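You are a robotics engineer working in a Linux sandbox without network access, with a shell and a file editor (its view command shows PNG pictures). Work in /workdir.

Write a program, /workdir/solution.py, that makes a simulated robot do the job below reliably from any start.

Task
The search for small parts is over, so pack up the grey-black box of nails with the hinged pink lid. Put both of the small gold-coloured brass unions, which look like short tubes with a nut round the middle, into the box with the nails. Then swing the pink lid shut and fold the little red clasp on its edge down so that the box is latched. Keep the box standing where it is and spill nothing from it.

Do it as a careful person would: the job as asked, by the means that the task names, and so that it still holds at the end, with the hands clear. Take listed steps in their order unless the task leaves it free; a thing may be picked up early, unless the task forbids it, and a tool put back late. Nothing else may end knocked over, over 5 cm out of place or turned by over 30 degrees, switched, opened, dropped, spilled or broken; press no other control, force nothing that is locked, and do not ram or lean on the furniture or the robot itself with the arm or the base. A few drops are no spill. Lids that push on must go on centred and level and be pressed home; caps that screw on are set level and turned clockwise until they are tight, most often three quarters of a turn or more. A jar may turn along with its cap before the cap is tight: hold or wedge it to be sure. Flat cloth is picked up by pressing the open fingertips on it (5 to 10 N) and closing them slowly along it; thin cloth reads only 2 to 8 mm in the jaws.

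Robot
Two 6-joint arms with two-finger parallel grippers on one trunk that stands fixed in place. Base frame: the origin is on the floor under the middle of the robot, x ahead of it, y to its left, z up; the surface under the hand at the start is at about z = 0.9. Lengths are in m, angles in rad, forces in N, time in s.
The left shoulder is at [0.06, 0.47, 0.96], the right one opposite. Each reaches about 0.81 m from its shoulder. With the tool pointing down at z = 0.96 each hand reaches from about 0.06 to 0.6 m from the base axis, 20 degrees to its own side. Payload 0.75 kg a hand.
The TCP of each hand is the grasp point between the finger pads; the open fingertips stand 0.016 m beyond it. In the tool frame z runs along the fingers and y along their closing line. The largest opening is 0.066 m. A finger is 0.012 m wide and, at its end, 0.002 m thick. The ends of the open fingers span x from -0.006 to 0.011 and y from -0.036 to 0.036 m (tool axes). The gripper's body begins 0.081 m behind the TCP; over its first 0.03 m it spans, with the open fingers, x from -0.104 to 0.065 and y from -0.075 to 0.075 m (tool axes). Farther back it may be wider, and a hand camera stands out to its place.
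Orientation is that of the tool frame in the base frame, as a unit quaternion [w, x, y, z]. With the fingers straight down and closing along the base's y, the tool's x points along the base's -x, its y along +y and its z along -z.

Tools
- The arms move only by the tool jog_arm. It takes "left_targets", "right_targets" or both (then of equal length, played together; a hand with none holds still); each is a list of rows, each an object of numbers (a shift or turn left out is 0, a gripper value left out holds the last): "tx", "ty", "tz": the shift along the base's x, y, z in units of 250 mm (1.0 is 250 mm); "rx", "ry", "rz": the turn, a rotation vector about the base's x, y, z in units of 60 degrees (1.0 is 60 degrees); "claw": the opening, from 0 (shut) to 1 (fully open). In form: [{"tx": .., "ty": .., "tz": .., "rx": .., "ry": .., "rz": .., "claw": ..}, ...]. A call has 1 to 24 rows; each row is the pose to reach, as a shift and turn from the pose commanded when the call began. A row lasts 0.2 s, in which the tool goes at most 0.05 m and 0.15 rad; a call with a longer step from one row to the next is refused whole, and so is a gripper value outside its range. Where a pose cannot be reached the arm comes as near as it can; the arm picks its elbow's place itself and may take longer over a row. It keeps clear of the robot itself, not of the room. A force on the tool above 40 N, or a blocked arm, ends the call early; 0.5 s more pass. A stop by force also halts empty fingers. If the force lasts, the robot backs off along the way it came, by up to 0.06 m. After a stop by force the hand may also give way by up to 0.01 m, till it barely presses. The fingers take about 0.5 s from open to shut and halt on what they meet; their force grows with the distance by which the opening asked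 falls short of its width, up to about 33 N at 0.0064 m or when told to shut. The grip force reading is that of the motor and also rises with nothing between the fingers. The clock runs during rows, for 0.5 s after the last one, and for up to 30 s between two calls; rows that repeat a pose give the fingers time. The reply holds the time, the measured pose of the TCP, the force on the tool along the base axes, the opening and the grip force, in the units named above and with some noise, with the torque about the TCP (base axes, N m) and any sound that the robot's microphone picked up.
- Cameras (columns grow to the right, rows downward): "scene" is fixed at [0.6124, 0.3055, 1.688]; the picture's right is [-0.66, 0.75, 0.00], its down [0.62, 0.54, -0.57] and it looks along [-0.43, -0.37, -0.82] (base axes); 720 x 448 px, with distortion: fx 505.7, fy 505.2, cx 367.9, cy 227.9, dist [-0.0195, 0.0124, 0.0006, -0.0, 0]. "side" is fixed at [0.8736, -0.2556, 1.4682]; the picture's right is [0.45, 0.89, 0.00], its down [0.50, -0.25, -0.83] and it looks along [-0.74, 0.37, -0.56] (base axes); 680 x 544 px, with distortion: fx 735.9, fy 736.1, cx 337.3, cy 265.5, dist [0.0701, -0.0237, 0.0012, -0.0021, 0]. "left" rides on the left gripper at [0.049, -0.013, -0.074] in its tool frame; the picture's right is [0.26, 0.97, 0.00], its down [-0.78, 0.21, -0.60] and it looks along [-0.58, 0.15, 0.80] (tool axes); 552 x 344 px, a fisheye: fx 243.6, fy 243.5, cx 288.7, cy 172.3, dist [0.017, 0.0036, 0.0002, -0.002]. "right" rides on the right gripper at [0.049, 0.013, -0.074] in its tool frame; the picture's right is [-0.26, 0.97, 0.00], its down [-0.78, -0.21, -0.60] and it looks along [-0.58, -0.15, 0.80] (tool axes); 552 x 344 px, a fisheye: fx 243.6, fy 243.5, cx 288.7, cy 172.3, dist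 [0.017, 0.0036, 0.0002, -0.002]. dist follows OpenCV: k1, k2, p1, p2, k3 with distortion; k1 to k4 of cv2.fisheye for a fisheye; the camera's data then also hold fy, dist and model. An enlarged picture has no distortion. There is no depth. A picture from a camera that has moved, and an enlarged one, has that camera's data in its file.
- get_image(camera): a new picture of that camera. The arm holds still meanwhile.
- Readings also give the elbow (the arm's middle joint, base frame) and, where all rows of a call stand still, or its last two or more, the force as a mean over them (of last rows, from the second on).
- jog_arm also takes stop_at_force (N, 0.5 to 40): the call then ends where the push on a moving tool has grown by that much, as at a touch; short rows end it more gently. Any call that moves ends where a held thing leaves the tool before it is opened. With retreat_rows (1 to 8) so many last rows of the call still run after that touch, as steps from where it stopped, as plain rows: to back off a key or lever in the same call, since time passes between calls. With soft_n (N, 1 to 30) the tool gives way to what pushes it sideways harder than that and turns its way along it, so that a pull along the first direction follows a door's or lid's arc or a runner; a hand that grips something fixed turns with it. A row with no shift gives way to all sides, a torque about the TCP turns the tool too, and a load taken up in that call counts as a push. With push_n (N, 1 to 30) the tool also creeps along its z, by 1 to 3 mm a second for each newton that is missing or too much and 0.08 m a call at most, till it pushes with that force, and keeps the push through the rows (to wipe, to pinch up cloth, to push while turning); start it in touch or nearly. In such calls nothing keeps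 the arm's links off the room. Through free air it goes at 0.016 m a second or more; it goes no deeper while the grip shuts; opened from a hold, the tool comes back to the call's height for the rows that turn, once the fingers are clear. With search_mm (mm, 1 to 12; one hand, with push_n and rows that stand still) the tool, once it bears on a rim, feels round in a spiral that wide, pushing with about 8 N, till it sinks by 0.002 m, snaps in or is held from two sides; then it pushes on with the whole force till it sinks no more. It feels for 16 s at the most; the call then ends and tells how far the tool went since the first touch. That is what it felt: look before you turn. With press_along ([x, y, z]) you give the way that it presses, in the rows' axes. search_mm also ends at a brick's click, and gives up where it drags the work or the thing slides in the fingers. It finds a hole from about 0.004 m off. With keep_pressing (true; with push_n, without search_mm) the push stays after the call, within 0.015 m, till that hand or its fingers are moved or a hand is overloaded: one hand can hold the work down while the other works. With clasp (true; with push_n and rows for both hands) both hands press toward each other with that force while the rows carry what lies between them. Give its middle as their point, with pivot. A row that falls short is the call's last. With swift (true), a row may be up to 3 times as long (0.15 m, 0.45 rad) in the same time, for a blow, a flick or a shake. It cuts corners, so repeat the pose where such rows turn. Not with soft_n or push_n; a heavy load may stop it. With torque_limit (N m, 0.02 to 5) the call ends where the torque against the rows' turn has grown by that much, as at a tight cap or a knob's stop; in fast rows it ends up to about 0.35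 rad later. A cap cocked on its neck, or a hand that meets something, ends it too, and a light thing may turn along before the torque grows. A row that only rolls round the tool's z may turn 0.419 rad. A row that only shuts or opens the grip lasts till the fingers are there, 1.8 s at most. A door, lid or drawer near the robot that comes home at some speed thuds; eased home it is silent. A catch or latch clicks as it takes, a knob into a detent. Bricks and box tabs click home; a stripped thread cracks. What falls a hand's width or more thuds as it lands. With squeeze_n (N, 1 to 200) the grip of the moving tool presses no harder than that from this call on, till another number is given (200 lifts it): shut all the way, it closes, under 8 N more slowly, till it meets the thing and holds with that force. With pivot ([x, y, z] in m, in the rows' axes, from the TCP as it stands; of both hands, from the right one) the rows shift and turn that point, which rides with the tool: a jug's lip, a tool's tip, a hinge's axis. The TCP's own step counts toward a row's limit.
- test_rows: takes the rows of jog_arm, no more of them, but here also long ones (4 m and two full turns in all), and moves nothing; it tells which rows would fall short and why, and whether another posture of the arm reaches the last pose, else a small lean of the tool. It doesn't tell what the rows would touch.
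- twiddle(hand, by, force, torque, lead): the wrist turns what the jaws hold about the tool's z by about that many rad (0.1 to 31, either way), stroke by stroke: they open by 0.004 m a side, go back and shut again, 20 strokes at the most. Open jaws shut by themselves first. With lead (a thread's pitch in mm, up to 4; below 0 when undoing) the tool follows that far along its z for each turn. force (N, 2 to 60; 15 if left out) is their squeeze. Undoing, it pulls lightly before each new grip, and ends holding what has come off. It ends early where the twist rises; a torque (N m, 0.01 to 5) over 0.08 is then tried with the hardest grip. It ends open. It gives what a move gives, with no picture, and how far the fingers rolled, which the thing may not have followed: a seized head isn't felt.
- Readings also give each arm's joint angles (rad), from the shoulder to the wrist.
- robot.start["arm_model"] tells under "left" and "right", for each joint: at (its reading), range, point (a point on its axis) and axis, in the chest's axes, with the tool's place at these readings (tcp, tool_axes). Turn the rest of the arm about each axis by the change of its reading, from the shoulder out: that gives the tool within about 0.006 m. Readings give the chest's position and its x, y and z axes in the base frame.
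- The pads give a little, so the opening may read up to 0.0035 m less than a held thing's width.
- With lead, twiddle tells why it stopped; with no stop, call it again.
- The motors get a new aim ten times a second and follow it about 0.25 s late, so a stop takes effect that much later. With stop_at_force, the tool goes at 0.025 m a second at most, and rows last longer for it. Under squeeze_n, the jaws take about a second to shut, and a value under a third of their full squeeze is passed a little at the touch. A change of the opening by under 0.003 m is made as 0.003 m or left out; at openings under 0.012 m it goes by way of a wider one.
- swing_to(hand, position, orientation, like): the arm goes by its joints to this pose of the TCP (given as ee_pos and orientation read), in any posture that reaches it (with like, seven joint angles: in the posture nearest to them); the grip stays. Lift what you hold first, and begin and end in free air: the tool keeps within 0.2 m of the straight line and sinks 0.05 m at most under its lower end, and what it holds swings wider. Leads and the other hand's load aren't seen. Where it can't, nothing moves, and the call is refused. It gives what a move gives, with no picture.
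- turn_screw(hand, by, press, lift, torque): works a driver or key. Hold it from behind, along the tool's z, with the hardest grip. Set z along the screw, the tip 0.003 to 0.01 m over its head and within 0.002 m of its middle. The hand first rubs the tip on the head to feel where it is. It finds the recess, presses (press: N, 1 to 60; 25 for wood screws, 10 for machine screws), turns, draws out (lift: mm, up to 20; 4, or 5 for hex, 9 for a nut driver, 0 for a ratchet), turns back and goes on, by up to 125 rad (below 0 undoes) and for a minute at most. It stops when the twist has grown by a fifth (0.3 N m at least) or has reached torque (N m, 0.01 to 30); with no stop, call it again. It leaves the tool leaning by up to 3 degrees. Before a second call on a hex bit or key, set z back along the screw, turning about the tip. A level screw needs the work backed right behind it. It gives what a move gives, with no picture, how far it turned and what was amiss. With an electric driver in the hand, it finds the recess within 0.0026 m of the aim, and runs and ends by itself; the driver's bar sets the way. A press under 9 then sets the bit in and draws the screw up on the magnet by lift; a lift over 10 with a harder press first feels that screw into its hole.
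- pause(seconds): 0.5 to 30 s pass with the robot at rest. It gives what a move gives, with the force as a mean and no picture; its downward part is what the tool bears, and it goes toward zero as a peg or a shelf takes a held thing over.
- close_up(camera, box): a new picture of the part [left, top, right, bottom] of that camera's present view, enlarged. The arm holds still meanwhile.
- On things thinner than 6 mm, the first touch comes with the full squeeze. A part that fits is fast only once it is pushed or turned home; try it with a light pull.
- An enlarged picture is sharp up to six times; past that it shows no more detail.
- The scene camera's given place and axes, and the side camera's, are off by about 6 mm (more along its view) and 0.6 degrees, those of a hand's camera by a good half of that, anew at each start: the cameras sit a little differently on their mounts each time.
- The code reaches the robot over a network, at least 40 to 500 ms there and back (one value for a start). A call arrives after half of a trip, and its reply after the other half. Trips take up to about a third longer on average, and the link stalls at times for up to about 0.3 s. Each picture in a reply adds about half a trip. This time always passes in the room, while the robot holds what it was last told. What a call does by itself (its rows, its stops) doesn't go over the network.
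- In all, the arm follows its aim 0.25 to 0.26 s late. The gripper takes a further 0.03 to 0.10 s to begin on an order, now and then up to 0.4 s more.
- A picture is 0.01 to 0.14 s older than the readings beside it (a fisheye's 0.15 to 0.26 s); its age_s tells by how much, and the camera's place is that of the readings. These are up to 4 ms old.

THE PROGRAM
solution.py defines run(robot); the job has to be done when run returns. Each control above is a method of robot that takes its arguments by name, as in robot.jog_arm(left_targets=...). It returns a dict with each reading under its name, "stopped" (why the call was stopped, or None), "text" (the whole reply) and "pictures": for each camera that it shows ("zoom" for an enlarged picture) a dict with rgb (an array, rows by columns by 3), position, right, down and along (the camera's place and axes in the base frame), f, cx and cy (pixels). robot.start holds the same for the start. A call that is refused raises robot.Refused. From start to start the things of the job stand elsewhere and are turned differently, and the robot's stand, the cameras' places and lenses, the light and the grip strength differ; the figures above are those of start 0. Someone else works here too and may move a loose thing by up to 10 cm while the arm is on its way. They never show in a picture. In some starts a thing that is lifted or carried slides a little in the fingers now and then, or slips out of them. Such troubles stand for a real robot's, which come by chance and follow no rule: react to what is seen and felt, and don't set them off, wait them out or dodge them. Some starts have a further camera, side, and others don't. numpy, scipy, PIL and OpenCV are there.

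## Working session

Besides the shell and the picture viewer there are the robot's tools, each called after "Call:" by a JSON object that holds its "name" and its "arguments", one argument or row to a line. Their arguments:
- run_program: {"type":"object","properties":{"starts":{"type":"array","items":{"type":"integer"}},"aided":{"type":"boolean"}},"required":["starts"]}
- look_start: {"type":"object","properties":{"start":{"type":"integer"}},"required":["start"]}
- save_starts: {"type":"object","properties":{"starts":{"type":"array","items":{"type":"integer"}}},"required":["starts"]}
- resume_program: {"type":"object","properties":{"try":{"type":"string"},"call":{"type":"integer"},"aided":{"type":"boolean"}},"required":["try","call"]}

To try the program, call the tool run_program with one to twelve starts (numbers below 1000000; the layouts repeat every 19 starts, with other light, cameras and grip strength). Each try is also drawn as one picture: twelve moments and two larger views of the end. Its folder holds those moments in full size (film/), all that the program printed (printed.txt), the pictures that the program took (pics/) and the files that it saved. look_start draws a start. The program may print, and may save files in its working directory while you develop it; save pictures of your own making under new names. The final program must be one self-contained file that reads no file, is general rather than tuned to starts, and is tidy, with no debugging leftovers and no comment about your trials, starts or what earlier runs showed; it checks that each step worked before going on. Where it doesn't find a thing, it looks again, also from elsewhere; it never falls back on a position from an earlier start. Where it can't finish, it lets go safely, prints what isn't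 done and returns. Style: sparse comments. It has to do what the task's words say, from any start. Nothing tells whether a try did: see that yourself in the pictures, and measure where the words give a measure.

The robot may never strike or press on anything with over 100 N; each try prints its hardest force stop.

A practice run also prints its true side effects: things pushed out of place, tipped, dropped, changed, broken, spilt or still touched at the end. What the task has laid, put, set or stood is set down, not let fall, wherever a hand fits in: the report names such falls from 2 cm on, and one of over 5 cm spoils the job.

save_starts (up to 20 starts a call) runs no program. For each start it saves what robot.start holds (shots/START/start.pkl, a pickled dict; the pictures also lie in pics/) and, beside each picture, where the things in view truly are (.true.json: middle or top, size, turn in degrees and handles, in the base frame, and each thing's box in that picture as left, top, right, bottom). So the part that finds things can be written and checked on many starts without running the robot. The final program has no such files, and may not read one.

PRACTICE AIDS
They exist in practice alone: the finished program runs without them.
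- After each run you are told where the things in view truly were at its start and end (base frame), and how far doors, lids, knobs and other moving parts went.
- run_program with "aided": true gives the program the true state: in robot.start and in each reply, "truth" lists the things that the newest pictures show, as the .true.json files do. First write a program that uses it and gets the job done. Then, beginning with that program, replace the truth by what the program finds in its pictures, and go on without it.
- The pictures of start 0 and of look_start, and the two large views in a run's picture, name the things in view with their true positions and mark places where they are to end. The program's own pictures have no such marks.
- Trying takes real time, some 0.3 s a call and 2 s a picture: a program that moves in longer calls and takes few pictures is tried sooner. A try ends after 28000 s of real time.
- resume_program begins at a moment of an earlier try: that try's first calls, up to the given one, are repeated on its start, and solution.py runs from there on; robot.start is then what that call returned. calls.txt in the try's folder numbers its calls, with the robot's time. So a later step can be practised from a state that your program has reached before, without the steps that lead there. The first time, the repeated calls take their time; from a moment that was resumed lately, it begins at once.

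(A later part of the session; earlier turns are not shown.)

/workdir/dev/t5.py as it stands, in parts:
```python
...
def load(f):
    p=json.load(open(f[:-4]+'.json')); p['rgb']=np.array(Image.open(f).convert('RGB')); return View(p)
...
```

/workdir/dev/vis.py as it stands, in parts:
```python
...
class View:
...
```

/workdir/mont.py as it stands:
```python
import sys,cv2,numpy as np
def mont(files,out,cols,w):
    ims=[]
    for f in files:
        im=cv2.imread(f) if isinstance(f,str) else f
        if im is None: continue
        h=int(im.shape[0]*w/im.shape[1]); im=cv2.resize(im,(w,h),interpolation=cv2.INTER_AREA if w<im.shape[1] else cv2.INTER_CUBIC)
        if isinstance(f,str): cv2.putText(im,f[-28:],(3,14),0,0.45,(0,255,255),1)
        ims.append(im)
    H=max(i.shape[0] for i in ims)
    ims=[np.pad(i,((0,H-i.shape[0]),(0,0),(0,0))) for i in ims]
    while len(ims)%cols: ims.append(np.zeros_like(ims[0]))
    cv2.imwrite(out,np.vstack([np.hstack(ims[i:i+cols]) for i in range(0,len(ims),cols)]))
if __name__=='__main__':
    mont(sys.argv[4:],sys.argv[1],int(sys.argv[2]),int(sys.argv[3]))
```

View /workdir/v/a.png

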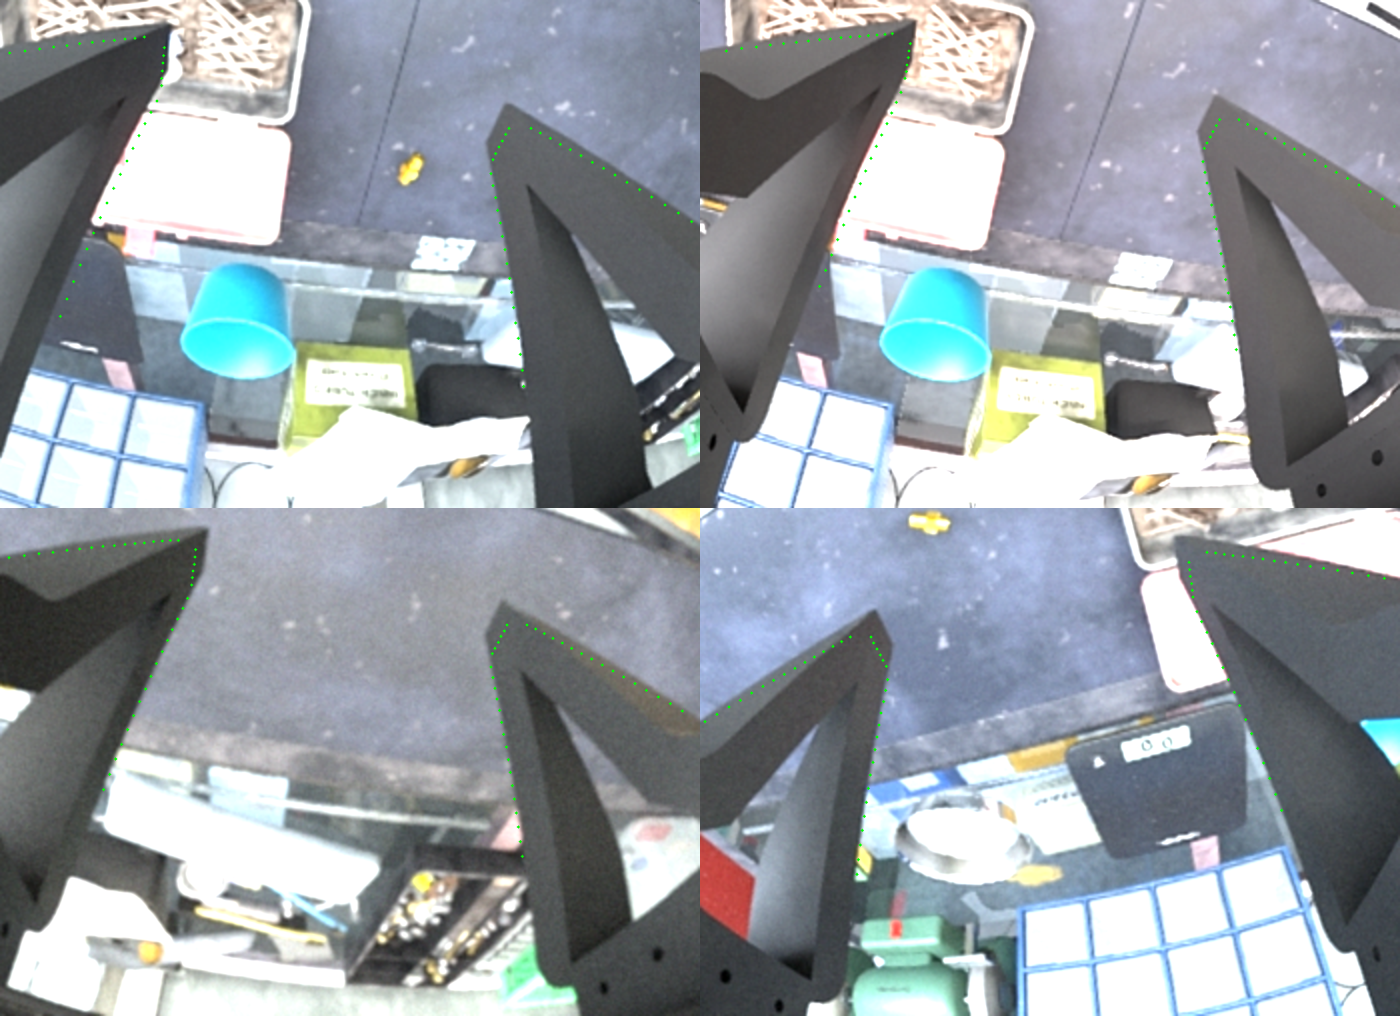

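```bash
cd /workdir; ls; ls dev runs; cat dev/base.py
```

```text
dev
mont.py
pics
runs
shots
solution.py
start0
summ.py
v
dev:
base.py
e1.py
e2.py
e3.py
e4.py
e5.py
err.pkl
fits.pkl
par.pkl
t1.py
t2.py
t3.py
t4.py
t5.py
t6.py
t7.py
t8.py
vis.py

runs:
002_start0
003_start0
004_start0
005_start0
006_start0
007_start0
008_start0
008_start13
008_start4
import numpy as np, cv2, pickle
from scipy.spatial.transform import Rotation as Rot

def rot(v): return cv2.Rodrigues(np.asarray(v,float))[0]
def rotvec(R): return Rot.from_matrix(R).as_rotvec()
def quat(q): return Rot.from_quat([q[1],q[2],q[3],q[0]]).as_matrix()
def unit(v): v=np.asarray(v,float); return v/np.linalg.norm(v)
def frame(z,y):
    z=unit(z); y=np.asarray(y,float); y=unit(y-z*(y@z)); return np.column_stack([np.cross(y,z),y,z])

class Kin:
    def __init__(s,start,side):
        m=start['arm_model'][side]; C=np.array(start['chest axes']).T; o=np.array(start['chest position'])
        s.idx=[i for i,a in enumerate(m['axis']) if np.linalg.norm(a)>0.5]
        s.at=np.array(m['at'])[s.idx]; s.lim=np.array(m['range'])[s.idx]
        s.pt=np.array(m['point'])[s.idx]@C.T+o; s.ax=np.array([unit(C@np.array(m['axis'][i])) for i in s.idx])
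        s.tcp=C@np.array(m['tcp'])+o; s.R=Rot.from_matrix(C@np.array(m['tool_axes']).T).as_matrix()
        s.shoulder=s.pt[1]
    def fk(s,q):
        R=np.eye(3); t=np.zeros(3); P=[];A=[]
        for p,a,d in zip(s.pt,s.ax,q-s.at):
            P.append(R@p+t);A.append(R@a)
            r=rot(a*d); t=t+R@(p-r@p); R=R@r
        p=R@s.tcp+t; P=np.array(P);A=np.array(A)
        return p,R@s.R,np.vstack([np.cross(A,p-P).T,A.T]),P
    def ik(s,p,R,q):
        q=np.array(q,float)
        for _ in range(40):
            a,B,J,_P=s.fk(q); e=np.r_[p-a,cv2.Rodrigues(R@B.T)[0].ravel()]
            if np.abs(e).max()<2e-4: return q
            d=J.T@np.linalg.solve(J@J.T+1e-5*np.eye(6),e); q=q+d*min(1,0.4/np.abs(d).max())
        return None

LOG=[]
class Arm:
    def __init__(s,robot,side):
        s.robot=robot; s.side=side; s.kin=Kin(robot.start,side); s.read(robot.start); s.cp=s.p.copy(); s.cR=s.R.copy(); s.claw=min(1.0,s.w/0.066)
    def read(s,r):
        k=s.side+'_'
        s.p=np.array(r[k+'ee_pos']); s.R=quat(r[k+'orientation']); s.q=np.array(r[k+'joint angles'])[s.kin.idx]
        s.f=np.array(r[k+'force']); s.w=r[k+'grip_width']; s.ff=r[k+'finger_force']
    def rows(s,poses,step=0.03,turn=0.12):
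        out=[]; p0,R0=s.cp,s.cR
        for p,R in poses:
            v=rotvec(R@R0.T); n=max(1,int(np.ceil(max(np.linalg.norm(p-p0)/step,np.linalg.norm(v)/turn))))
            out+=[(p0+(p-p0)*i/n,rot(v*i/n)@R0) for i in range(1,n+1)]; p0,R0=p,R
        return out
    def go(s,poses,claw=None,step=0.03,turn=0.12,hold=0,tag='',**o):
        rows=s.rows([(np.array(p,float),R) for p,R in poses],step,turn); rows+=[rows[-1]]*hold
        if claw is not None: s.claw=claw
        while rows:
            part,rows=rows[:24],rows[24:]
            T=[dict(zip(('tx','ty','tz','rx','ry','rz','claw'),map(float,[*(p-s.cp)/0.25,*rotvec(R@s.cR.T)/(np.pi/3),s.claw]))) for p,R in part]
            r=s.robot.jog_arm(**{s.side+'_targets':T},**o); s.read(r); s.last=r
            s.cp,s.cR=part[-1]
            extra=[l for l in r['text'].split('\n') if not l.startswith(('left_','right_','chest','time')) and 'joints allow' not in l]
            print(f"{tag} t={r['time']} {s.side} cmd",s.cp.round(4),'err mm',((s.p-s.cp)*1e3).round(1),'deg',np.degrees(rotvec(s.R@s.cR.T)).round(1),'q',s.q.round(2),'F',s.f,'w',s.w,s.ff,extra)
            LOG.append(dict(kind='jog',side=s.side,tag=tag,cp=s.cp,cR=s.cR,r={k:v for k,v in r.items() if k!='pictures'}))
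            if r['stopped']:
                if 'commanded pose is now the measured' in r['text']: s.cp,s.cR=s.p.copy(),s.R.copy()
                return r
        return r
    def settle(s,p,R,n=2,**o):
        for _ in range(n):
            s.go([(s.cp+(np.array(p)-s.p),R@s.R.T@s.cR)],hold=1,**o)
def snap(robot,cam,box=None,tag=''):
    r=robot.get_image(camera=cam) if box is None else robot.close_up(camera=cam,box=box)
    pic=r['pictures'][cam if box is None else 'zoom']
    LOG.append(dict(kind='pic',cam=cam,box=box,tag=tag,pic=pic,truth=r.get('truth')))
    return r
def show_truth(r):
    print('     ',[(t['name'][9:],t['centre'],t.get('yaw',t.get('now')),t.get('tilt','')) for t in r.get('truth') or [] if t['name'] in('nail box','nail box clasp')])
def dump(): pickle.dump(LOG,open('log.pkl','wb'))
def zoomto(robot,cam,pic,pts,pad=8,tag=''):
    P=np.array(pts)-pic['position']; C=np.c_[P@pic['right'],P@pic['down'],P@pic['along']]
    if pic.get('model')=='fisheye':
        r=np.hypot(C[:,0],C[:,1]); th=np.arctan2(r,C[:,2]); d=pic['dist']; td=th*(1+d[0]*th**2+d[1]*th**4+d[2]*th**6+d[3]*th**8)
        uv=C[:,:2]/r[:,None]*td[:,None]
    else: uv=C[:,:2]/C[:,2:]
    uv=uv*pic['f']+[pic['cx'],pic['cy']]; h,w=pic['rgb'].shape[:2]
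    b=[max(0,uv[:,0].min()-pad),max(0,uv[:,1].min()-pad),min(w,uv[:,0].max()+pad),min(h,uv[:,1].max()+pad)]
    return snap(robot,cam,[int(x) for x in b],tag)
def cube(c,h): return [np.array(c)+np.array(h)*[i,j,k] for i in(-1,1) for j in(-1,1) for k in(-1,1)]
def run(robot):
    np.set_printoptions(suppress=True,linewidth=200)
    try: main(robot)
    finally: dump()
```

```bash
cd /workdir; cat dev/vis.py; echo ------; cat dev/t7.py; echo ------; cat dev/t8.py
```

```text
import numpy as np, cv2
from scipy.spatial.transform import Rotation
from scipy.ndimage import map_coordinates, gaussian_filter1d
def rot(v): return cv2.Rodrigues(np.asarray(v,float))[0]
def rotvec(R): return Rotation.from_matrix(R).as_rotvec()
def unit(v): v=np.asarray(v,float); return v/np.linalg.norm(v,axis=-1,keepdims=True)
class View:
    def __init__(s,pic):
        s.rgb=pic['rgb']; s.p=np.array(pic['position'],float)
        s.R=Rotation.from_matrix(np.column_stack([pic['right'],pic['down'],pic['along']])).as_matrix()
        s.f=np.array([pic['f'],pic.get('fy',pic['f'])]); s.c=np.array([pic['cx'],pic['cy']]); s.d=pic.get('dist'); s.fish=pic.get('model')=='fisheye'
    def pix(s,C):
        C=np.atleast_2d(C)
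        if s.fish:
            r=np.hypot(C[:,0],C[:,1])+1e-12; t=np.arctan2(r,C[:,2]); t2=t*t
            xy=C[:,:2]*(t*(1+t2*(s.d[0]+t2*(s.d[1]+t2*(s.d[2]+t2*s.d[3]))))/r)[:,None]
        else:
            xy=C[:,:2]/np.maximum(C[:,2:],1e-4)
            if s.d is not None:
                x,y=xy.T; r2=np.minimum(x*x+y*y,2); k=1+r2*(s.d[0]+r2*(s.d[1]+r2*s.d[4]))
                xy=np.c_[x*k+2*s.d[2]*x*y+s.d[3]*(r2+2*x*x),y*k+s.d[2]*(r2+2*y*y)+2*s.d[3]*x*y]
        return xy*s.f+s.c
def ring(hx,hy,r,z,x0=0,n=6):
    a=np.linspace(0,np.pi/2,n); out=[]
    for k,(sx,sy) in enumerate([(1,1),(-1,1),(-1,-1),(1,-1)]):
        out.append(np.c_[x0+sx*(hx-r)+r*np.cos(a+k*np.pi/2),sy*(hy-r)+r*np.sin(a+k*np.pi/2),np.full(n,z)])
    return np.vstack(out)
PAR=dict(lx=0.044,ly=0.103,lr=0.0123,l0=0.0368,l1=0.0468,l2=0.048,li=0.0012,lc=0.0012,bx=0.0446,by=0.1025,br=0.0125,bz=0.034,hx=0.046,hz=0.035)
def lid_points(ang,m=PAR):
    P=np.vstack([ring(m['lx'],m['ly'],m['lr'],m['l0'],m['lc']),ring(m['lx'],m['ly'],m['lr'],m['l1'],m['lc']),ring(m['lx']-m['li'],m['ly']-m['li'],m['lr']-m['li'],m['l2'],m['lc'])])
    h=np.array([m['hx'],0,m['hz']]); return (P-h)@rot([0,ang,0]).T+h
def rim_points(m=PAR): return ring(m['bx'],m['by'],m['br'],m['bz'])
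def outline(P,eye,step=0.004):
    a=unit(P.mean(0)-eye); u=unit(np.cross(a,[0.3,0.5,0.81])); v=np.cross(a,u); D=P-eye
    xy=np.c_[D@u,D@v]/(D@a)[:,None]
    idx=cv2.convexHull((xy*1000).astype(np.float32),returnPoints=False).ravel()
    A=P[idx];B=P[np.roll(idx,-1)]; L=np.linalg.norm(B-A,axis=1); cum=np.r_[0,np.cumsum(L)]
    t=np.arange(step/2,cum[-1],step); k=np.searchsorted(cum,t)-1; w=(t-cum[k])/L[k]
    return idx[k],np.roll(idx,-1)[k],w
def finger_mask(v,cam_p,cam_R,w,grow=0.004):
    m=np.zeros(v.rgb.shape[:2],np.uint8)
    for sg in(1,-1):
        P=np.array([[x,sg*(w/2+y),z] for z,xs,ys in((0.016+grow,(-0.006-grow,0.006+grow),(-grow,0.002+grow)),(-0.034,(-0.02-grow,0.026+grow),(-grow,0.021+grow)),(-0.058,(-0.024-grow,0.036),(-grow,0.023+grow))) for x in xs for y in ys])
        t=np.linspace(0,1,6)[:,None,None,None]; Q=(P[None,:,None]*t+P[None,None]*(1-t)).reshape(-1,3)
        cv2.fillConvexPoly(m,cv2.convexHull(np.clip(v.pix((Q-cam_p)@cam_R),-5000,5000).astype(np.int32)),1)
    return m
def feature(rgb):
    f=rgb.astype(np.float32); return cv2.GaussianBlur(3*f[...,0]-f[...,1]-f[...,2],(0,0),0.7)
def measure(v,F,mask,P,i,j,w,p,R,reach):
    X=P[i]+(P[j]-P[i])*w[:,None]; uv=v.pix((X-p)@R); t=unit(v.pix((X+unit(P[j]-P[i])*1e-4-p)@R)-uv)
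    n=np.c_[t[:,1],-t[:,0]]; 
    inner=v.pix((X+unit(P.mean(0)-X)*1e-3-p)@R)-uv
    if np.median(np.sum(inner*n,1))>0: n=-n
    s=np.arange(-reach-2,reach+2.01,0.5); S=uv[:,None]+s[None,:,None]*n[:,None]
    prof=sum(map_coordinates(F,[S[...,1]+k*t[:,1:],S[...,0]+k*t[:,:1]],order=1,mode='nearest') for k in(-1.5,0,1.5))/3
    bad=map_coordinates(mask,[S[...,1],S[...,0]],order=0,cval=1)>0
    g=-np.gradient(prof,0.5,axis=1)/200; g[bad]=0; g[:,:3]=0; g[:,-3:]=0
    k=np.argmax(g*np.exp(-0.5*(s/(reach+1))**2),1).clip(1,len(s)-2); r=np.arange(len(k))
    a,b,c=g[r,k-1],g[r,k],g[r,k+1]; off=s[k]+0.5*np.clip(0.5*(a-c)/np.minimum(a-2*b+c,-1e-6),-1,1)
    vis=~bad[:,len(s)//2]; ok=(b>0.04)&vis
    return X,uv+off[:,None]*n,n,ok,vis
def fit(v,mask,p,R,ang,reaches=(14,10,7,5,3,2,2),m=PAR,keep=None):
    F=feature(v.rgb); p0,R0=p.copy(),R.copy()
    for reach in reaches:
        obs=[]
        for name,P in(('lid',lid_points(ang,m)),('rim',rim_points(m))):
            if name=='rim' and ang<2: continue
            i,j,w=outline(P,p); X,uv,n,ok,vis=measure(v,F,mask,P,i,j,w,p,R,reach)
            if ang>2: use=(X[:,0]>0.056) if name=='lid' else (X[:,0]<0.036)
            else: use=np.ones(len(X),bool)
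            ok&=use; obs.append((name,i[ok],j[ok],w[ok],X[ok],uv[ok],n[ok],(vis&use).sum()))
        X,uv,n=(np.vstack([o[k] for o in obs]) for k in(4,5,6))
        if len(X)<20: return None
        for _ in range(3):
            res=lambda p,R:np.sum((v.pix((X-p)@R)-uv)*n,1); e=res(p,R)
            J=np.column_stack([(res(p+d,R)-e)/1e-5 for d in np.eye(3)*1e-5]+[(res(p,rot(d)@R)-e)/1e-5 for d in np.eye(3)*1e-5])
            c=max(0.6,reach/3); W=1/(1+(e/c)**2)**2/c**2/4
            pri=np.array([1/0.015**2]*3+[1/0.07**2]*3); H=J.T@(J*W[:,None])+np.diag(pri)
            d=-np.linalg.solve(H,J.T@(W*e)+pri*np.r_[p-p0,rotvec(R@R0.T)]); p=p+d[:3]; R=rot(d[3:])@R
    e=res(p,R)
    return dict(p=p,R=R,e=e,obs=obs,uv=uv,X=X,good=(np.abs(e)<1).sum(),seen=sum(o[7] for o in obs),cov=np.linalg.inv(H))
def coarse(v,mask,p,R,ang,span=40):
    f=v.rgb.astype(np.float32); pink=np.clip((2*f[...,0]-f[...,1]-f[...,2])/60,0,1)*np.clip((f[...,0]-110)/60,0,1)*(f[...,2]>0.7*f[...,1])
    score=(pink-0.4)*(mask==0)
    P=lid_points(ang); i,j,w=outline(P,p); uv=v.pix((P[i]+(P[j]-P[i])*w[:,None]-p)@R)
    T=np.zeros(score.shape,np.float32); cv2.fillPoly(T,[uv.round().astype(np.int32)],1)
    T=np.pad(T,span); cv2.fillPoly(T,[uv.round().astype(np.int32)+span],1)
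    r=cv2.matchTemplate(T,score.astype(np.float32),cv2.TM_CCORR); y,x=np.unravel_index(r.argmax(),r.shape); d=np.array([span-x,span-y])/v.f
    return R@rot([d[1],-d[0],0])
------
import sys; sys.path.insert(0,'dev'); sys.path.insert(0,'.')
from base import Kin,pickle
from vis import *
from scipy.optimize import least_squares
np.set_printoptions(suppress=True,linewidth=220,precision=1)
out=pickle.load(open('dev/err.pkl','rb'))
def grav(k,q):
    p,R,J,P=k.fk(q); ax=J[3:].T; g=np.array([0,0,-9.81])
    ms=[(0.8,(P[1]+P[2])/2,1),(0.7,(P[2]+P[4])/2,2),(0.8,p-0.12*R[:,2]-0.01*R[:,0],5)]
    return np.array([sum(np.cross(c-P[j],m*g)@ax[j] for m,c,l in ms if j<=l) for j in range(6)])
for mode in(0,1,2):
  for key,(k,D) in out.items():
    G=[grav(k,d['q']) for d in D]
    def pred(x,d,g):
        dq=x[:6]+(mode>0)*x[12:18]*g+(mode>1)*x[18:24]*np.tanh(g/0.05)
        a,A=k.fk(d['q'])[:2]; b,B=k.fk(d['q']+dq)[:2]
        R=B@A.T@d['tR']; p=d['tp']+b-a
        return p+R@(d['cp']+x[6:9]),R@rot(x[9:12])@d['cR'],p,R
    def res(x):
        o=[x/np.array([.03]*6+[.003]*3+[.005]*3+[.01,.005,.005,.02,.02,.02]+[.01]*6)]
        for d,g in zip(D,G):
            p,R=pred(x,d,g)[:2]; C=d['cov']/4+np.diag([.0004**2]*3+[.002**2]*3)
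            o.append(np.linalg.solve(np.linalg.cholesky(C),np.r_[p-d['p'],rotvec(R@d['R'].T)]))
        return np.concatenate(o)
    x=least_squares(res,np.zeros(24),x_scale=0.01).x
    E=[]
    for d,g in zip(D,G):
        p,R,tp,tR=pred(x,d,g); tip=R.T@(tp+0.05*tR[:,2]-p); E.append(np.r_[(p+R@tip-d['p']-d['R']@tip)*1e3,np.degrees(rotvec(R@d['R'].T))])
    print(mode,key[0][4:],key[1][0],'rms',np.sqrt(np.mean(np.square(E),0)),'off',np.degrees(x[:6]),'cam',x[6:9]*1e3,np.degrees(x[9:12]),*( ('flex',x[13:18]*1e3) if mode else ()),*(('bl',x[19:]*1e3) if mode>1 else ()))
------
import sys; sys.path.insert(0,'dev'); sys.path.insert(0,'.')
from base import Kin,pickle,quat
from vis import *
from mont import mont
np.set_printoptions(suppress=True,linewidth=220,precision=1)
F0=dict(xa=0.006,th=0.002,ux=0.30,uy=0.37,ix=0.25,iy=0.0,y0=0.0)
def edges(m,w):
    X=[];T=[];I=[]
    for sg in(1,-1):
        a=np.array([m['xa'],w/2+m['y0']+m['th'],0.016]); da=np.array([m['ux'],m['uy'],-1]); b=np.array([-0.006,w/2+m['y0'],0.016]); db=np.array([-m['ix'],m['iy'],-1]); c=np.array([m['xa'],w/2+m['y0'],0.016])
        for P,d,ts in((a,da,np.linspace(.002,.04,16)),(b,db,np.linspace(.002,.045,16)),(b,c-b,np.linspace(.15,.85,6))):
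            for t in ts: X.append((P+d*t)*[1,sg,1]); T.append(unit(d)*[1,sg,1]); I.append(np.array([0.002,w/2+0.004,-0.004])*[1,sg,1])
    return np.array(X),np.array(T),np.array(I)
def ffit(v,cp,cR,w,m,start=None):
    G=cv2.GaussianBlur(np.log(v.rgb.astype(np.float32)+15),(0,0),0.8)
    X,T,I=edges(m,w); uv=v.pix((X-cp)@cR); t=unit(v.pix((X+T*1e-4-cp)@cR)-uv); n=np.c_[t[:,1],-t[:,0]]; n*=-np.sign(np.sum((v.pix((I-cp)@cR)-uv)*n,1))[:,None]
    gx=cv2.Sobel(G,cv2.CV_32F,1,0)/8; gy=cv2.Sobel(G,cv2.CV_32F,0,1)/8
    if start is None:
        g=np.arange(-0.012,0.0121,0.001); D=np.stack(np.meshgrid(g,g,g),-1).reshape(-1,3)
        U=v.pix(((X[None]-cp-D[:,None])@cR).reshape(-1,3)).round().astype(int).reshape(len(D),len(X),2); x=U[...,0].clip(0,551); y=U[...,1].clip(0,343)
        bx,by=(cv2.GaussianBlur(a.mean(2),(0,0),1) for a in(gx,gy))
        s=np.clip(bx[y,x]*n[:,0]+by[y,x]*n[:,1],-0.02,0.05).mean(1); d=D[s.argmax()]
    else: d=start.copy()
    for reach in(4,3,2,2):
        uv=v.pix((X-cp-d)@cR); s=np.arange(-reach,reach+.01,0.25); S=uv[:,None]+s[None,:,None]*n[:,None]
        L=cv2.GaussianBlur(v.rgb.astype(np.float32).mean(2),(0,0),0.7)
        prof=sum(map_coordinates(L,[S[...,1]+k*t[:,1:],S[...,0]+k*t[:,:1]],order=3,mode='nearest') for k in(-1,0,1))/3
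        g=np.gradient(prof,0.25,axis=1); k=g.argmax(1); ok=(g.max(1)>2.5)&(k>0)&(k<len(s)-1); tg=uv+s[k][:,None]*n
        for _ in range(3):
            res=lambda d:np.sum((v.pix((X-cp-d)@cR)-tg)*n,1); e=res(d); J=np.column_stack([(res(d+a)-e)/1e-5 for a in np.eye(3)*1e-5]); W=ok/(1+(e/0.8)**2)**2
            d=d-np.linalg.solve(J.T@(J*W[:,None])+np.eye(3),J.T@(W*e))
    return d,tg,n,W,e,J
V=[]
for s in range(20):
    st=pickle.load(open(f'shots/{s}/start.pkl','rb'))
    for side in('left','right'):
        v=View(st['pictures'][side]); tp=np.array(st[side+'_ee_pos']); tR=quat(st[side+'_orientation']); V.append([v,tR.T@(v.p-tp),tR.T@v.R,st[side+'_grip_width'],None,(s,side)])
m=dict(F0); names=list(m)
for it in range(4):
    H=np.diag([1/.002**2,1/.001**2,100,100,100,400,1/.001**2]); g=H@np.array([m[k]-F0[k] for k in names]); good=[]
    for w in V:
        v,cp,cR,wd,d,_=w; d,tg,n,W,e,J=ffit(v,cp,cR,wd,m,None if it in(0,2) else d); w[4]=d; good.append((W>0.4).mean())
        res=lambda m:np.sum((v.pix((edges(m,wd)[0]-cp-d)@cR)-tg)*n,1); e=res(m); Jm=np.column_stack([(res({**m,k:m[k]+1e-5})-e)/1e-5 for k in names])
        Hp=J.T@(J*W[:,None])+np.eye(3)/0.004**2; Hm=Jm.T@(J*W[:,None]); K=Hm@np.linalg.inv(Hp); H+=Jm.T@(Jm*W[:,None])-K@Hm.T; g+=Jm.T@(W*e)-K@(J.T@(W*e)+d/0.004**2)
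    for k,x in zip(names,-np.linalg.solve(H,g)): m[k]+=x
    print(np.mean(good).round(2),np.min(good).round(2),{k:round(float(x),4) for k,x in m.items()})
D=np.array([w[4] for w in V])*1e3; print('mean',D.mean(0),'sd',D.std(0),'max',np.abs(D).max(0))
for w in V:
    if w[5][0] in(0,4,13): print(w[5],w[4]*1e3,w[1]*1e3,np.degrees(rotvec(w[2])))
ims=[]
for i in np.argsort(good)[[0,1,2,20]]:
    v,cp,cR,wd,d,_=V[i]; im=cv2.resize(v.rgb[90:,120:470,::-1],None,fx=3,fy=3,interpolation=cv2.INTER_CUBIC); im=np.clip(im*1.6,0,255).astype(np.uint8)
    for u in v.pix((edges(m,wd)[0]-cp-d)@cR): cv2.circle(im,tuple(((u-[120,90])*3+1).round().astype(int)),2,(0,255,0),-1)
    ims.append(im)
mont(ims,'v/a.png',2,700)
```

View /workdir/start0/pics/000_scene.png

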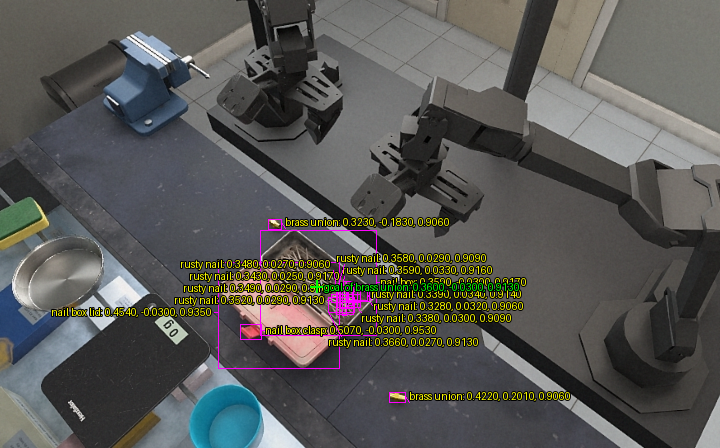

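```bash
cd /workdir; cat mont.py; cat summ.py; python3 summ.py | head -40; cat dev/e5.py; cat dev/e4.py
```

```text
import sys,cv2,numpy as np
def mont(files,out,cols,w):
    ims=[]
    for f in files:
        im=cv2.imread(f) if isinstance(f,str) else f
        if im is None: continue
        h=int(im.shape[0]*w/im.shape[1]); im=cv2.resize(im,(w,h),interpolation=cv2.INTER_AREA if w<im.shape[1] else cv2.INTER_CUBIC)
        if isinstance(f,str): cv2.putText(im,f[-28:],(3,14),0,0.45,(0,255,255),1)
        ims.append(im)
    H=max(i.shape[0] for i in ims)
    ims=[np.pad(i,((0,H-i.shape[0]),(0,0),(0,0))) for i in ims]
    while len(ims)%cols: ims.append(np.zeros_like(ims[0]))
    cv2.imwrite(out,np.vstack([np.hstack(ims[i:i+cols]) for i in range(0,len(ims),cols)]))
if __name__=='__main__':
    mont(sys.argv[4:],sys.argv[1],int(sys.argv[2]),int(sys.argv[3]))
import json,glob,pickle,numpy as np,sys
for s in map(int,sys.argv[1:]):
    d=pickle.load(open(f'shots/{s}/start.pkl','rb'))
    th={}
    for f in glob.glob(f'shots/{s}/pics/*.true.json'):
        for t in json.load(open(f))['things']:
            th[(t['name'],tuple(t['centre']))]=t
    print('---',s,list(d['pictures']),'L',d['left_ee_pos'],'R',d['right_ee_pos'],'sh',d['arm_model']['left']['point'][1],d['chest position'],'cam',d['pictures']['scene']['position'],d['pictures']['scene']['rgb'].shape)
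    for (n,c),t in sorted(th.items()):
        if n=='rusty nail':continue
        print('  ',{k:v for k,v in t.items() if k not in('box','moves')})
    nails=np.array([c for (n,c) in th if n=='rusty nail']); print('   nails',len(nails),nails.mean(0).round(3))
def main(robot):
    import io,contextlib
    with contextlib.redirect_stdout(io.StringIO()): work(robot)
def work(robot):
    L,R=Arm(robot,'left'),Arm(robot,'right')
    LOG.append(dict(kind='start',r={k:v for k,v in robot.start.items()}))
    S=robot.start['pictures']; rng=np.random.default_rng(1)
    c=np.array([t['centre'] for t in robot.start['truth'] if t['name']=='nail box'][0])*[1,1,0]+[0,0,0.9]
    D=frame([0,0,-1],[0,1,0])
    R.go([([0.27,-0.3,1.12],D)])
    if 'side' in S:
        p=np.array([0.36,0.1,1.08]); a=unit(p-S['side']['position']); rt=unit(np.cross(a,[0,0,1])); dn=np.cross(a,rt)
        for y,cl in((rt,0.3),(-a,0.0)):
            L.go([(p,frame(dn,y))],claw=cl,hold=3); zoomto(robot,'side',S['side'],cube(L.p-0.05*dn,[.045]*3),tag='finger')
    for A,sg in((L,1),(R,-1)):
        A.claw=1
        views=[([-0.03,0.03,0.15],[0.1,-0.15,-1],[0,1,0]),([-0.02,0.03,0.11],[0.25,-0.2,-1],[0.3,1,0]),([0.03,0.09,0.13],[0.1,-0.3,-1],[1,0.4,0]),
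               ([0.05,0.12,0.10],[0.0,-0.8,-1],[1,0,0]),([-0.07,0.01,0.08],[0.6,-0.35,-0.7],[0.5,0.87,0]),([-0.02,0.13,0.07],[0,0,-1],[0.8,0.6,0]),([0.07,0.13,0.13],[0.1,-0.1,-1],[1,-0.5,0])]
        for i,(p,z,y) in enumerate(views):
            m=np.array([1,sg,1]); p=c+np.array(p)*m; T=frame(np.array(z)*m,np.array(y)*m*sg)
            q=A.kin.ik(p,T,A.q)
            if q is None or q[2]<0.6: continue
            A.go([(p,T)],hold=2,tag='view'); snap(robot,A.side,tag='view'); LOG[-1]['q']=A.q; LOG[-1]['pose']=(A.p,A.R)
            if i in(0,3,4):
                for k in range(10):
                    p2,R2=A.kin.fk(q+rng.uniform(-1,1,6)*[.02,.03,.04,.06,.06,.06])[:2]
                    A.go([(p2,R2)],hold=1,step=0.015,turn=0.05,tag='wiggle')
                    if k%3==0: snap(robot,A.side,tag='wiggle'); LOG[-1]['q']=A.q; LOG[-1]['pose']=(A.p,A.R)
        A.go([([0.27,0.3*sg,1.12],D)])
def both(robot,L,R,dl,dr,n,hold=2,**o):
    mk=lambda d,a:[dict(tx=float(d[0]*min(1,i/n)*4),ty=float(d[1]*min(1,i/n)*4),tz=float(d[2]*min(1,i/n)*4),claw=a.claw) for i in range(1,n+1+hold)]
    r=robot.jog_arm(left_targets=mk(dl,L),right_targets=mk(dr,R),**o); L.cp=L.cp+dl; R.cp=R.cp+dr; L.read(r); R.read(r)
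    extra=[l for l in r['text'].split('\n') if not l.startswith(('left_','right_','chest','time')) and 'joints allow' not in l]
    print('L',L.p,((L.p-L.cp)*1e3).round(),r.get('left_mean force'),'R',R.p,((R.p-R.cp)*1e3).round(),r.get('right_mean force'),extra)
def main(robot):
    L,R=Arm(robot,'left'),Arm(robot,'right')
    TR=frame([-0.25,0.55,-0.8],[-1,-0.3,0]); TL=frame([0.62,-0.35,-0.7],[0.5,0.87,0])
    R.go([([0.42,-0.05,1.02],TR)],claw=0)
    R.go([([0.42,-0.02,0.97],TR)],hold=1); R.settle([0.414,-0.024,0.945],TR,2)
    snap(robot,'right')
    L.go([([0.27,0.02,1.03],TL)],claw=0)
    L.go([([0.278,-0.016,0.98],TL)],hold=1); L.settle([0.278,-0.016,0.975],TL,1)
    snap(robot,'left')
    L.go([(L.cp+[0.002,0,-0.022],L.cR),(L.cp+[0.008,0,-0.032],L.cR)],step=0.004,hold=1); L.settle([0.288,-0.016,0.941],TL,1)
    snap(robot,'left'); show_truth(snap(robot,'scene'))
    for i in range(8):
        both(robot,L,R,np.array([0.005,0,0]),np.array([-0.005,0,0]),2,3)
        show_truth(snap(robot,'scene'))
    snap(robot,'left'); snap(robot,'right')
    both(robot,L,R,np.array([-0.06,0,0]),np.array([0.06,0,0]),8)
    show_truth(snap(robot,'scene')); snap(robot,'left')
```

```bash
cd /workdir; cat > dev/t9.py <<'E'
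import sys; sys.path.insert(0,'dev'); sys.path.insert(0,'.')
from base import pickle,quat
from vis import *
from mont import mont
ims=[]
for s,side in((0,'left'),(0,'right'),(4,'left'),(13,'left')):
    st=pickle.load(open(f'shots/{s}/start.pkl','rb')); v=View(st['pictures'][side])
    im=cv2.resize(v.rgb[:,:,::-1],None,fx=1.4,fy=1.4,interpolation=cv2.INTER_CUBIC); im=np.clip((im/255.)**0.6*255,0,255).astype(np.uint8)
    ims.append(im); print(v.rgb.shape,v.f,v.c)
mont(ims,'v/a.png',2,772)
E
python3 dev/t9.py; for s in $(seq 0 19); do python3 - <<E
import pickle
d=pickle.load(open('shots/$s/start.pkl','rb'))
print($s,{k:(p['rgb'].shape[:2],round(p['f'])) for k,p in d['pictures'].items()})
E
done
```

```text
(344, 552, 3) [243.6 243.5] [288.7 172.3]
(344, 552, 3) [243.6 243.5] [288.7 172.3]
(344, 552, 3) [243.6 243.5] [288.7 172.3]
(344, 552, 3) [243.6 243.5] [288.7 172.3]
0 {'scene': ((448, 720), 506), 'right': ((344, 552), 244), 'left': ((344, 552), 244), 'side': ((544, 680), 736)}
1 {'scene': ((448, 720), 596), 'right': ((344, 552), 244), 'left': ((344, 552), 244), 'side': ((544, 680), 620)}
2 {'scene': ((448, 720), 540), 'right': ((344, 552), 244), 'left': ((344, 552), 244), 'side': ((544, 680), 736)}
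3 {'scene': ((448, 720), 503), 'right': ((344, 552), 244), 'left': ((344, 552), 244), 'side': ((544, 680), 720)}
4 {'scene': ((448, 720), 584), 'right': ((344, 552), 244), 'left': ((344, 552), 244), 'side': ((544, 680), 721)}
5 {'scene': ((448, 720), 596), 'right': ((344, 552), 244), 'left': ((344, 552), 244), 'side': ((544, 680), 616)}
6 {'scene': ((448, 720), 588), 'right': ((344, 552), 244), 'left': ((344, 552), 244), 'side': ((544, 680), 736)}
7 {'scene': ((448, 720), 518), 'right': ((344, 552), 244), 'left': ((344, 552), 244), 'side': ((544, 680), 690)}
8 {'scene': ((448, 720), 596), 'right': ((344, 552), 244), 'left': ((344, 552), 244), 'side': ((544, 680), 657)}
9 {'scene': ((448, 720), 596), 'right': ((344, 552), 244), 'left': ((344, 552), 244), 'side': ((544, 680), 736)}
10 {'scene': ((448, 720), 596), 'right': ((344, 552), 244), 'left': ((344, 552), 244), 'side': ((544, 680), 591)}
11 {'scene': ((448, 720), 536), 'right': ((344, 552), 244), 'left': ((344, 552), 244), 'side': ((544, 680), 736)}
12 {'scene': ((448, 720), 596), 'right': ((344, 552), 244), 'left': ((344, 552), 244), 'side': ((544, 680), 577)}
13 {'scene': ((448, 720), 596), 'right': ((344, 552), 244), 'left': ((344, 552), 244), 'side': ((544, 680), 682)}
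14 {'scene': ((448, 720), 596), 'right': ((344, 552), 244), 'left': ((344, 552), 244), 'side': ((544, 680), 736)}
15 {'scene': ((448, 720), 519), 'right': ((344, 552), 244), 'left': ((344, 552), 244), 'side': ((544, 680), 736)}
16 {'scene': ((448, 720), 596), 'right': ((344, 552), 244), 'left': ((344, 552), 244), 'side': ((544, 680), 674)}
17 {'scene': ((448, 720), 595), 'right': ((344, 552), 244), 'left': ((344, 552), 244), 'side': ((544, 680), 602)}
18 {'scene': ((448, 720), 596), 'right': ((344, 552), 244), 'left': ((344, 552), 244), 'side': ((544, 680), 650)}
19 {'scene': ((448, 720), 559), 'right': ((344, 552), 244), 'left': ((344, 552), 244), 'side': ((544, 680), 640)}
```

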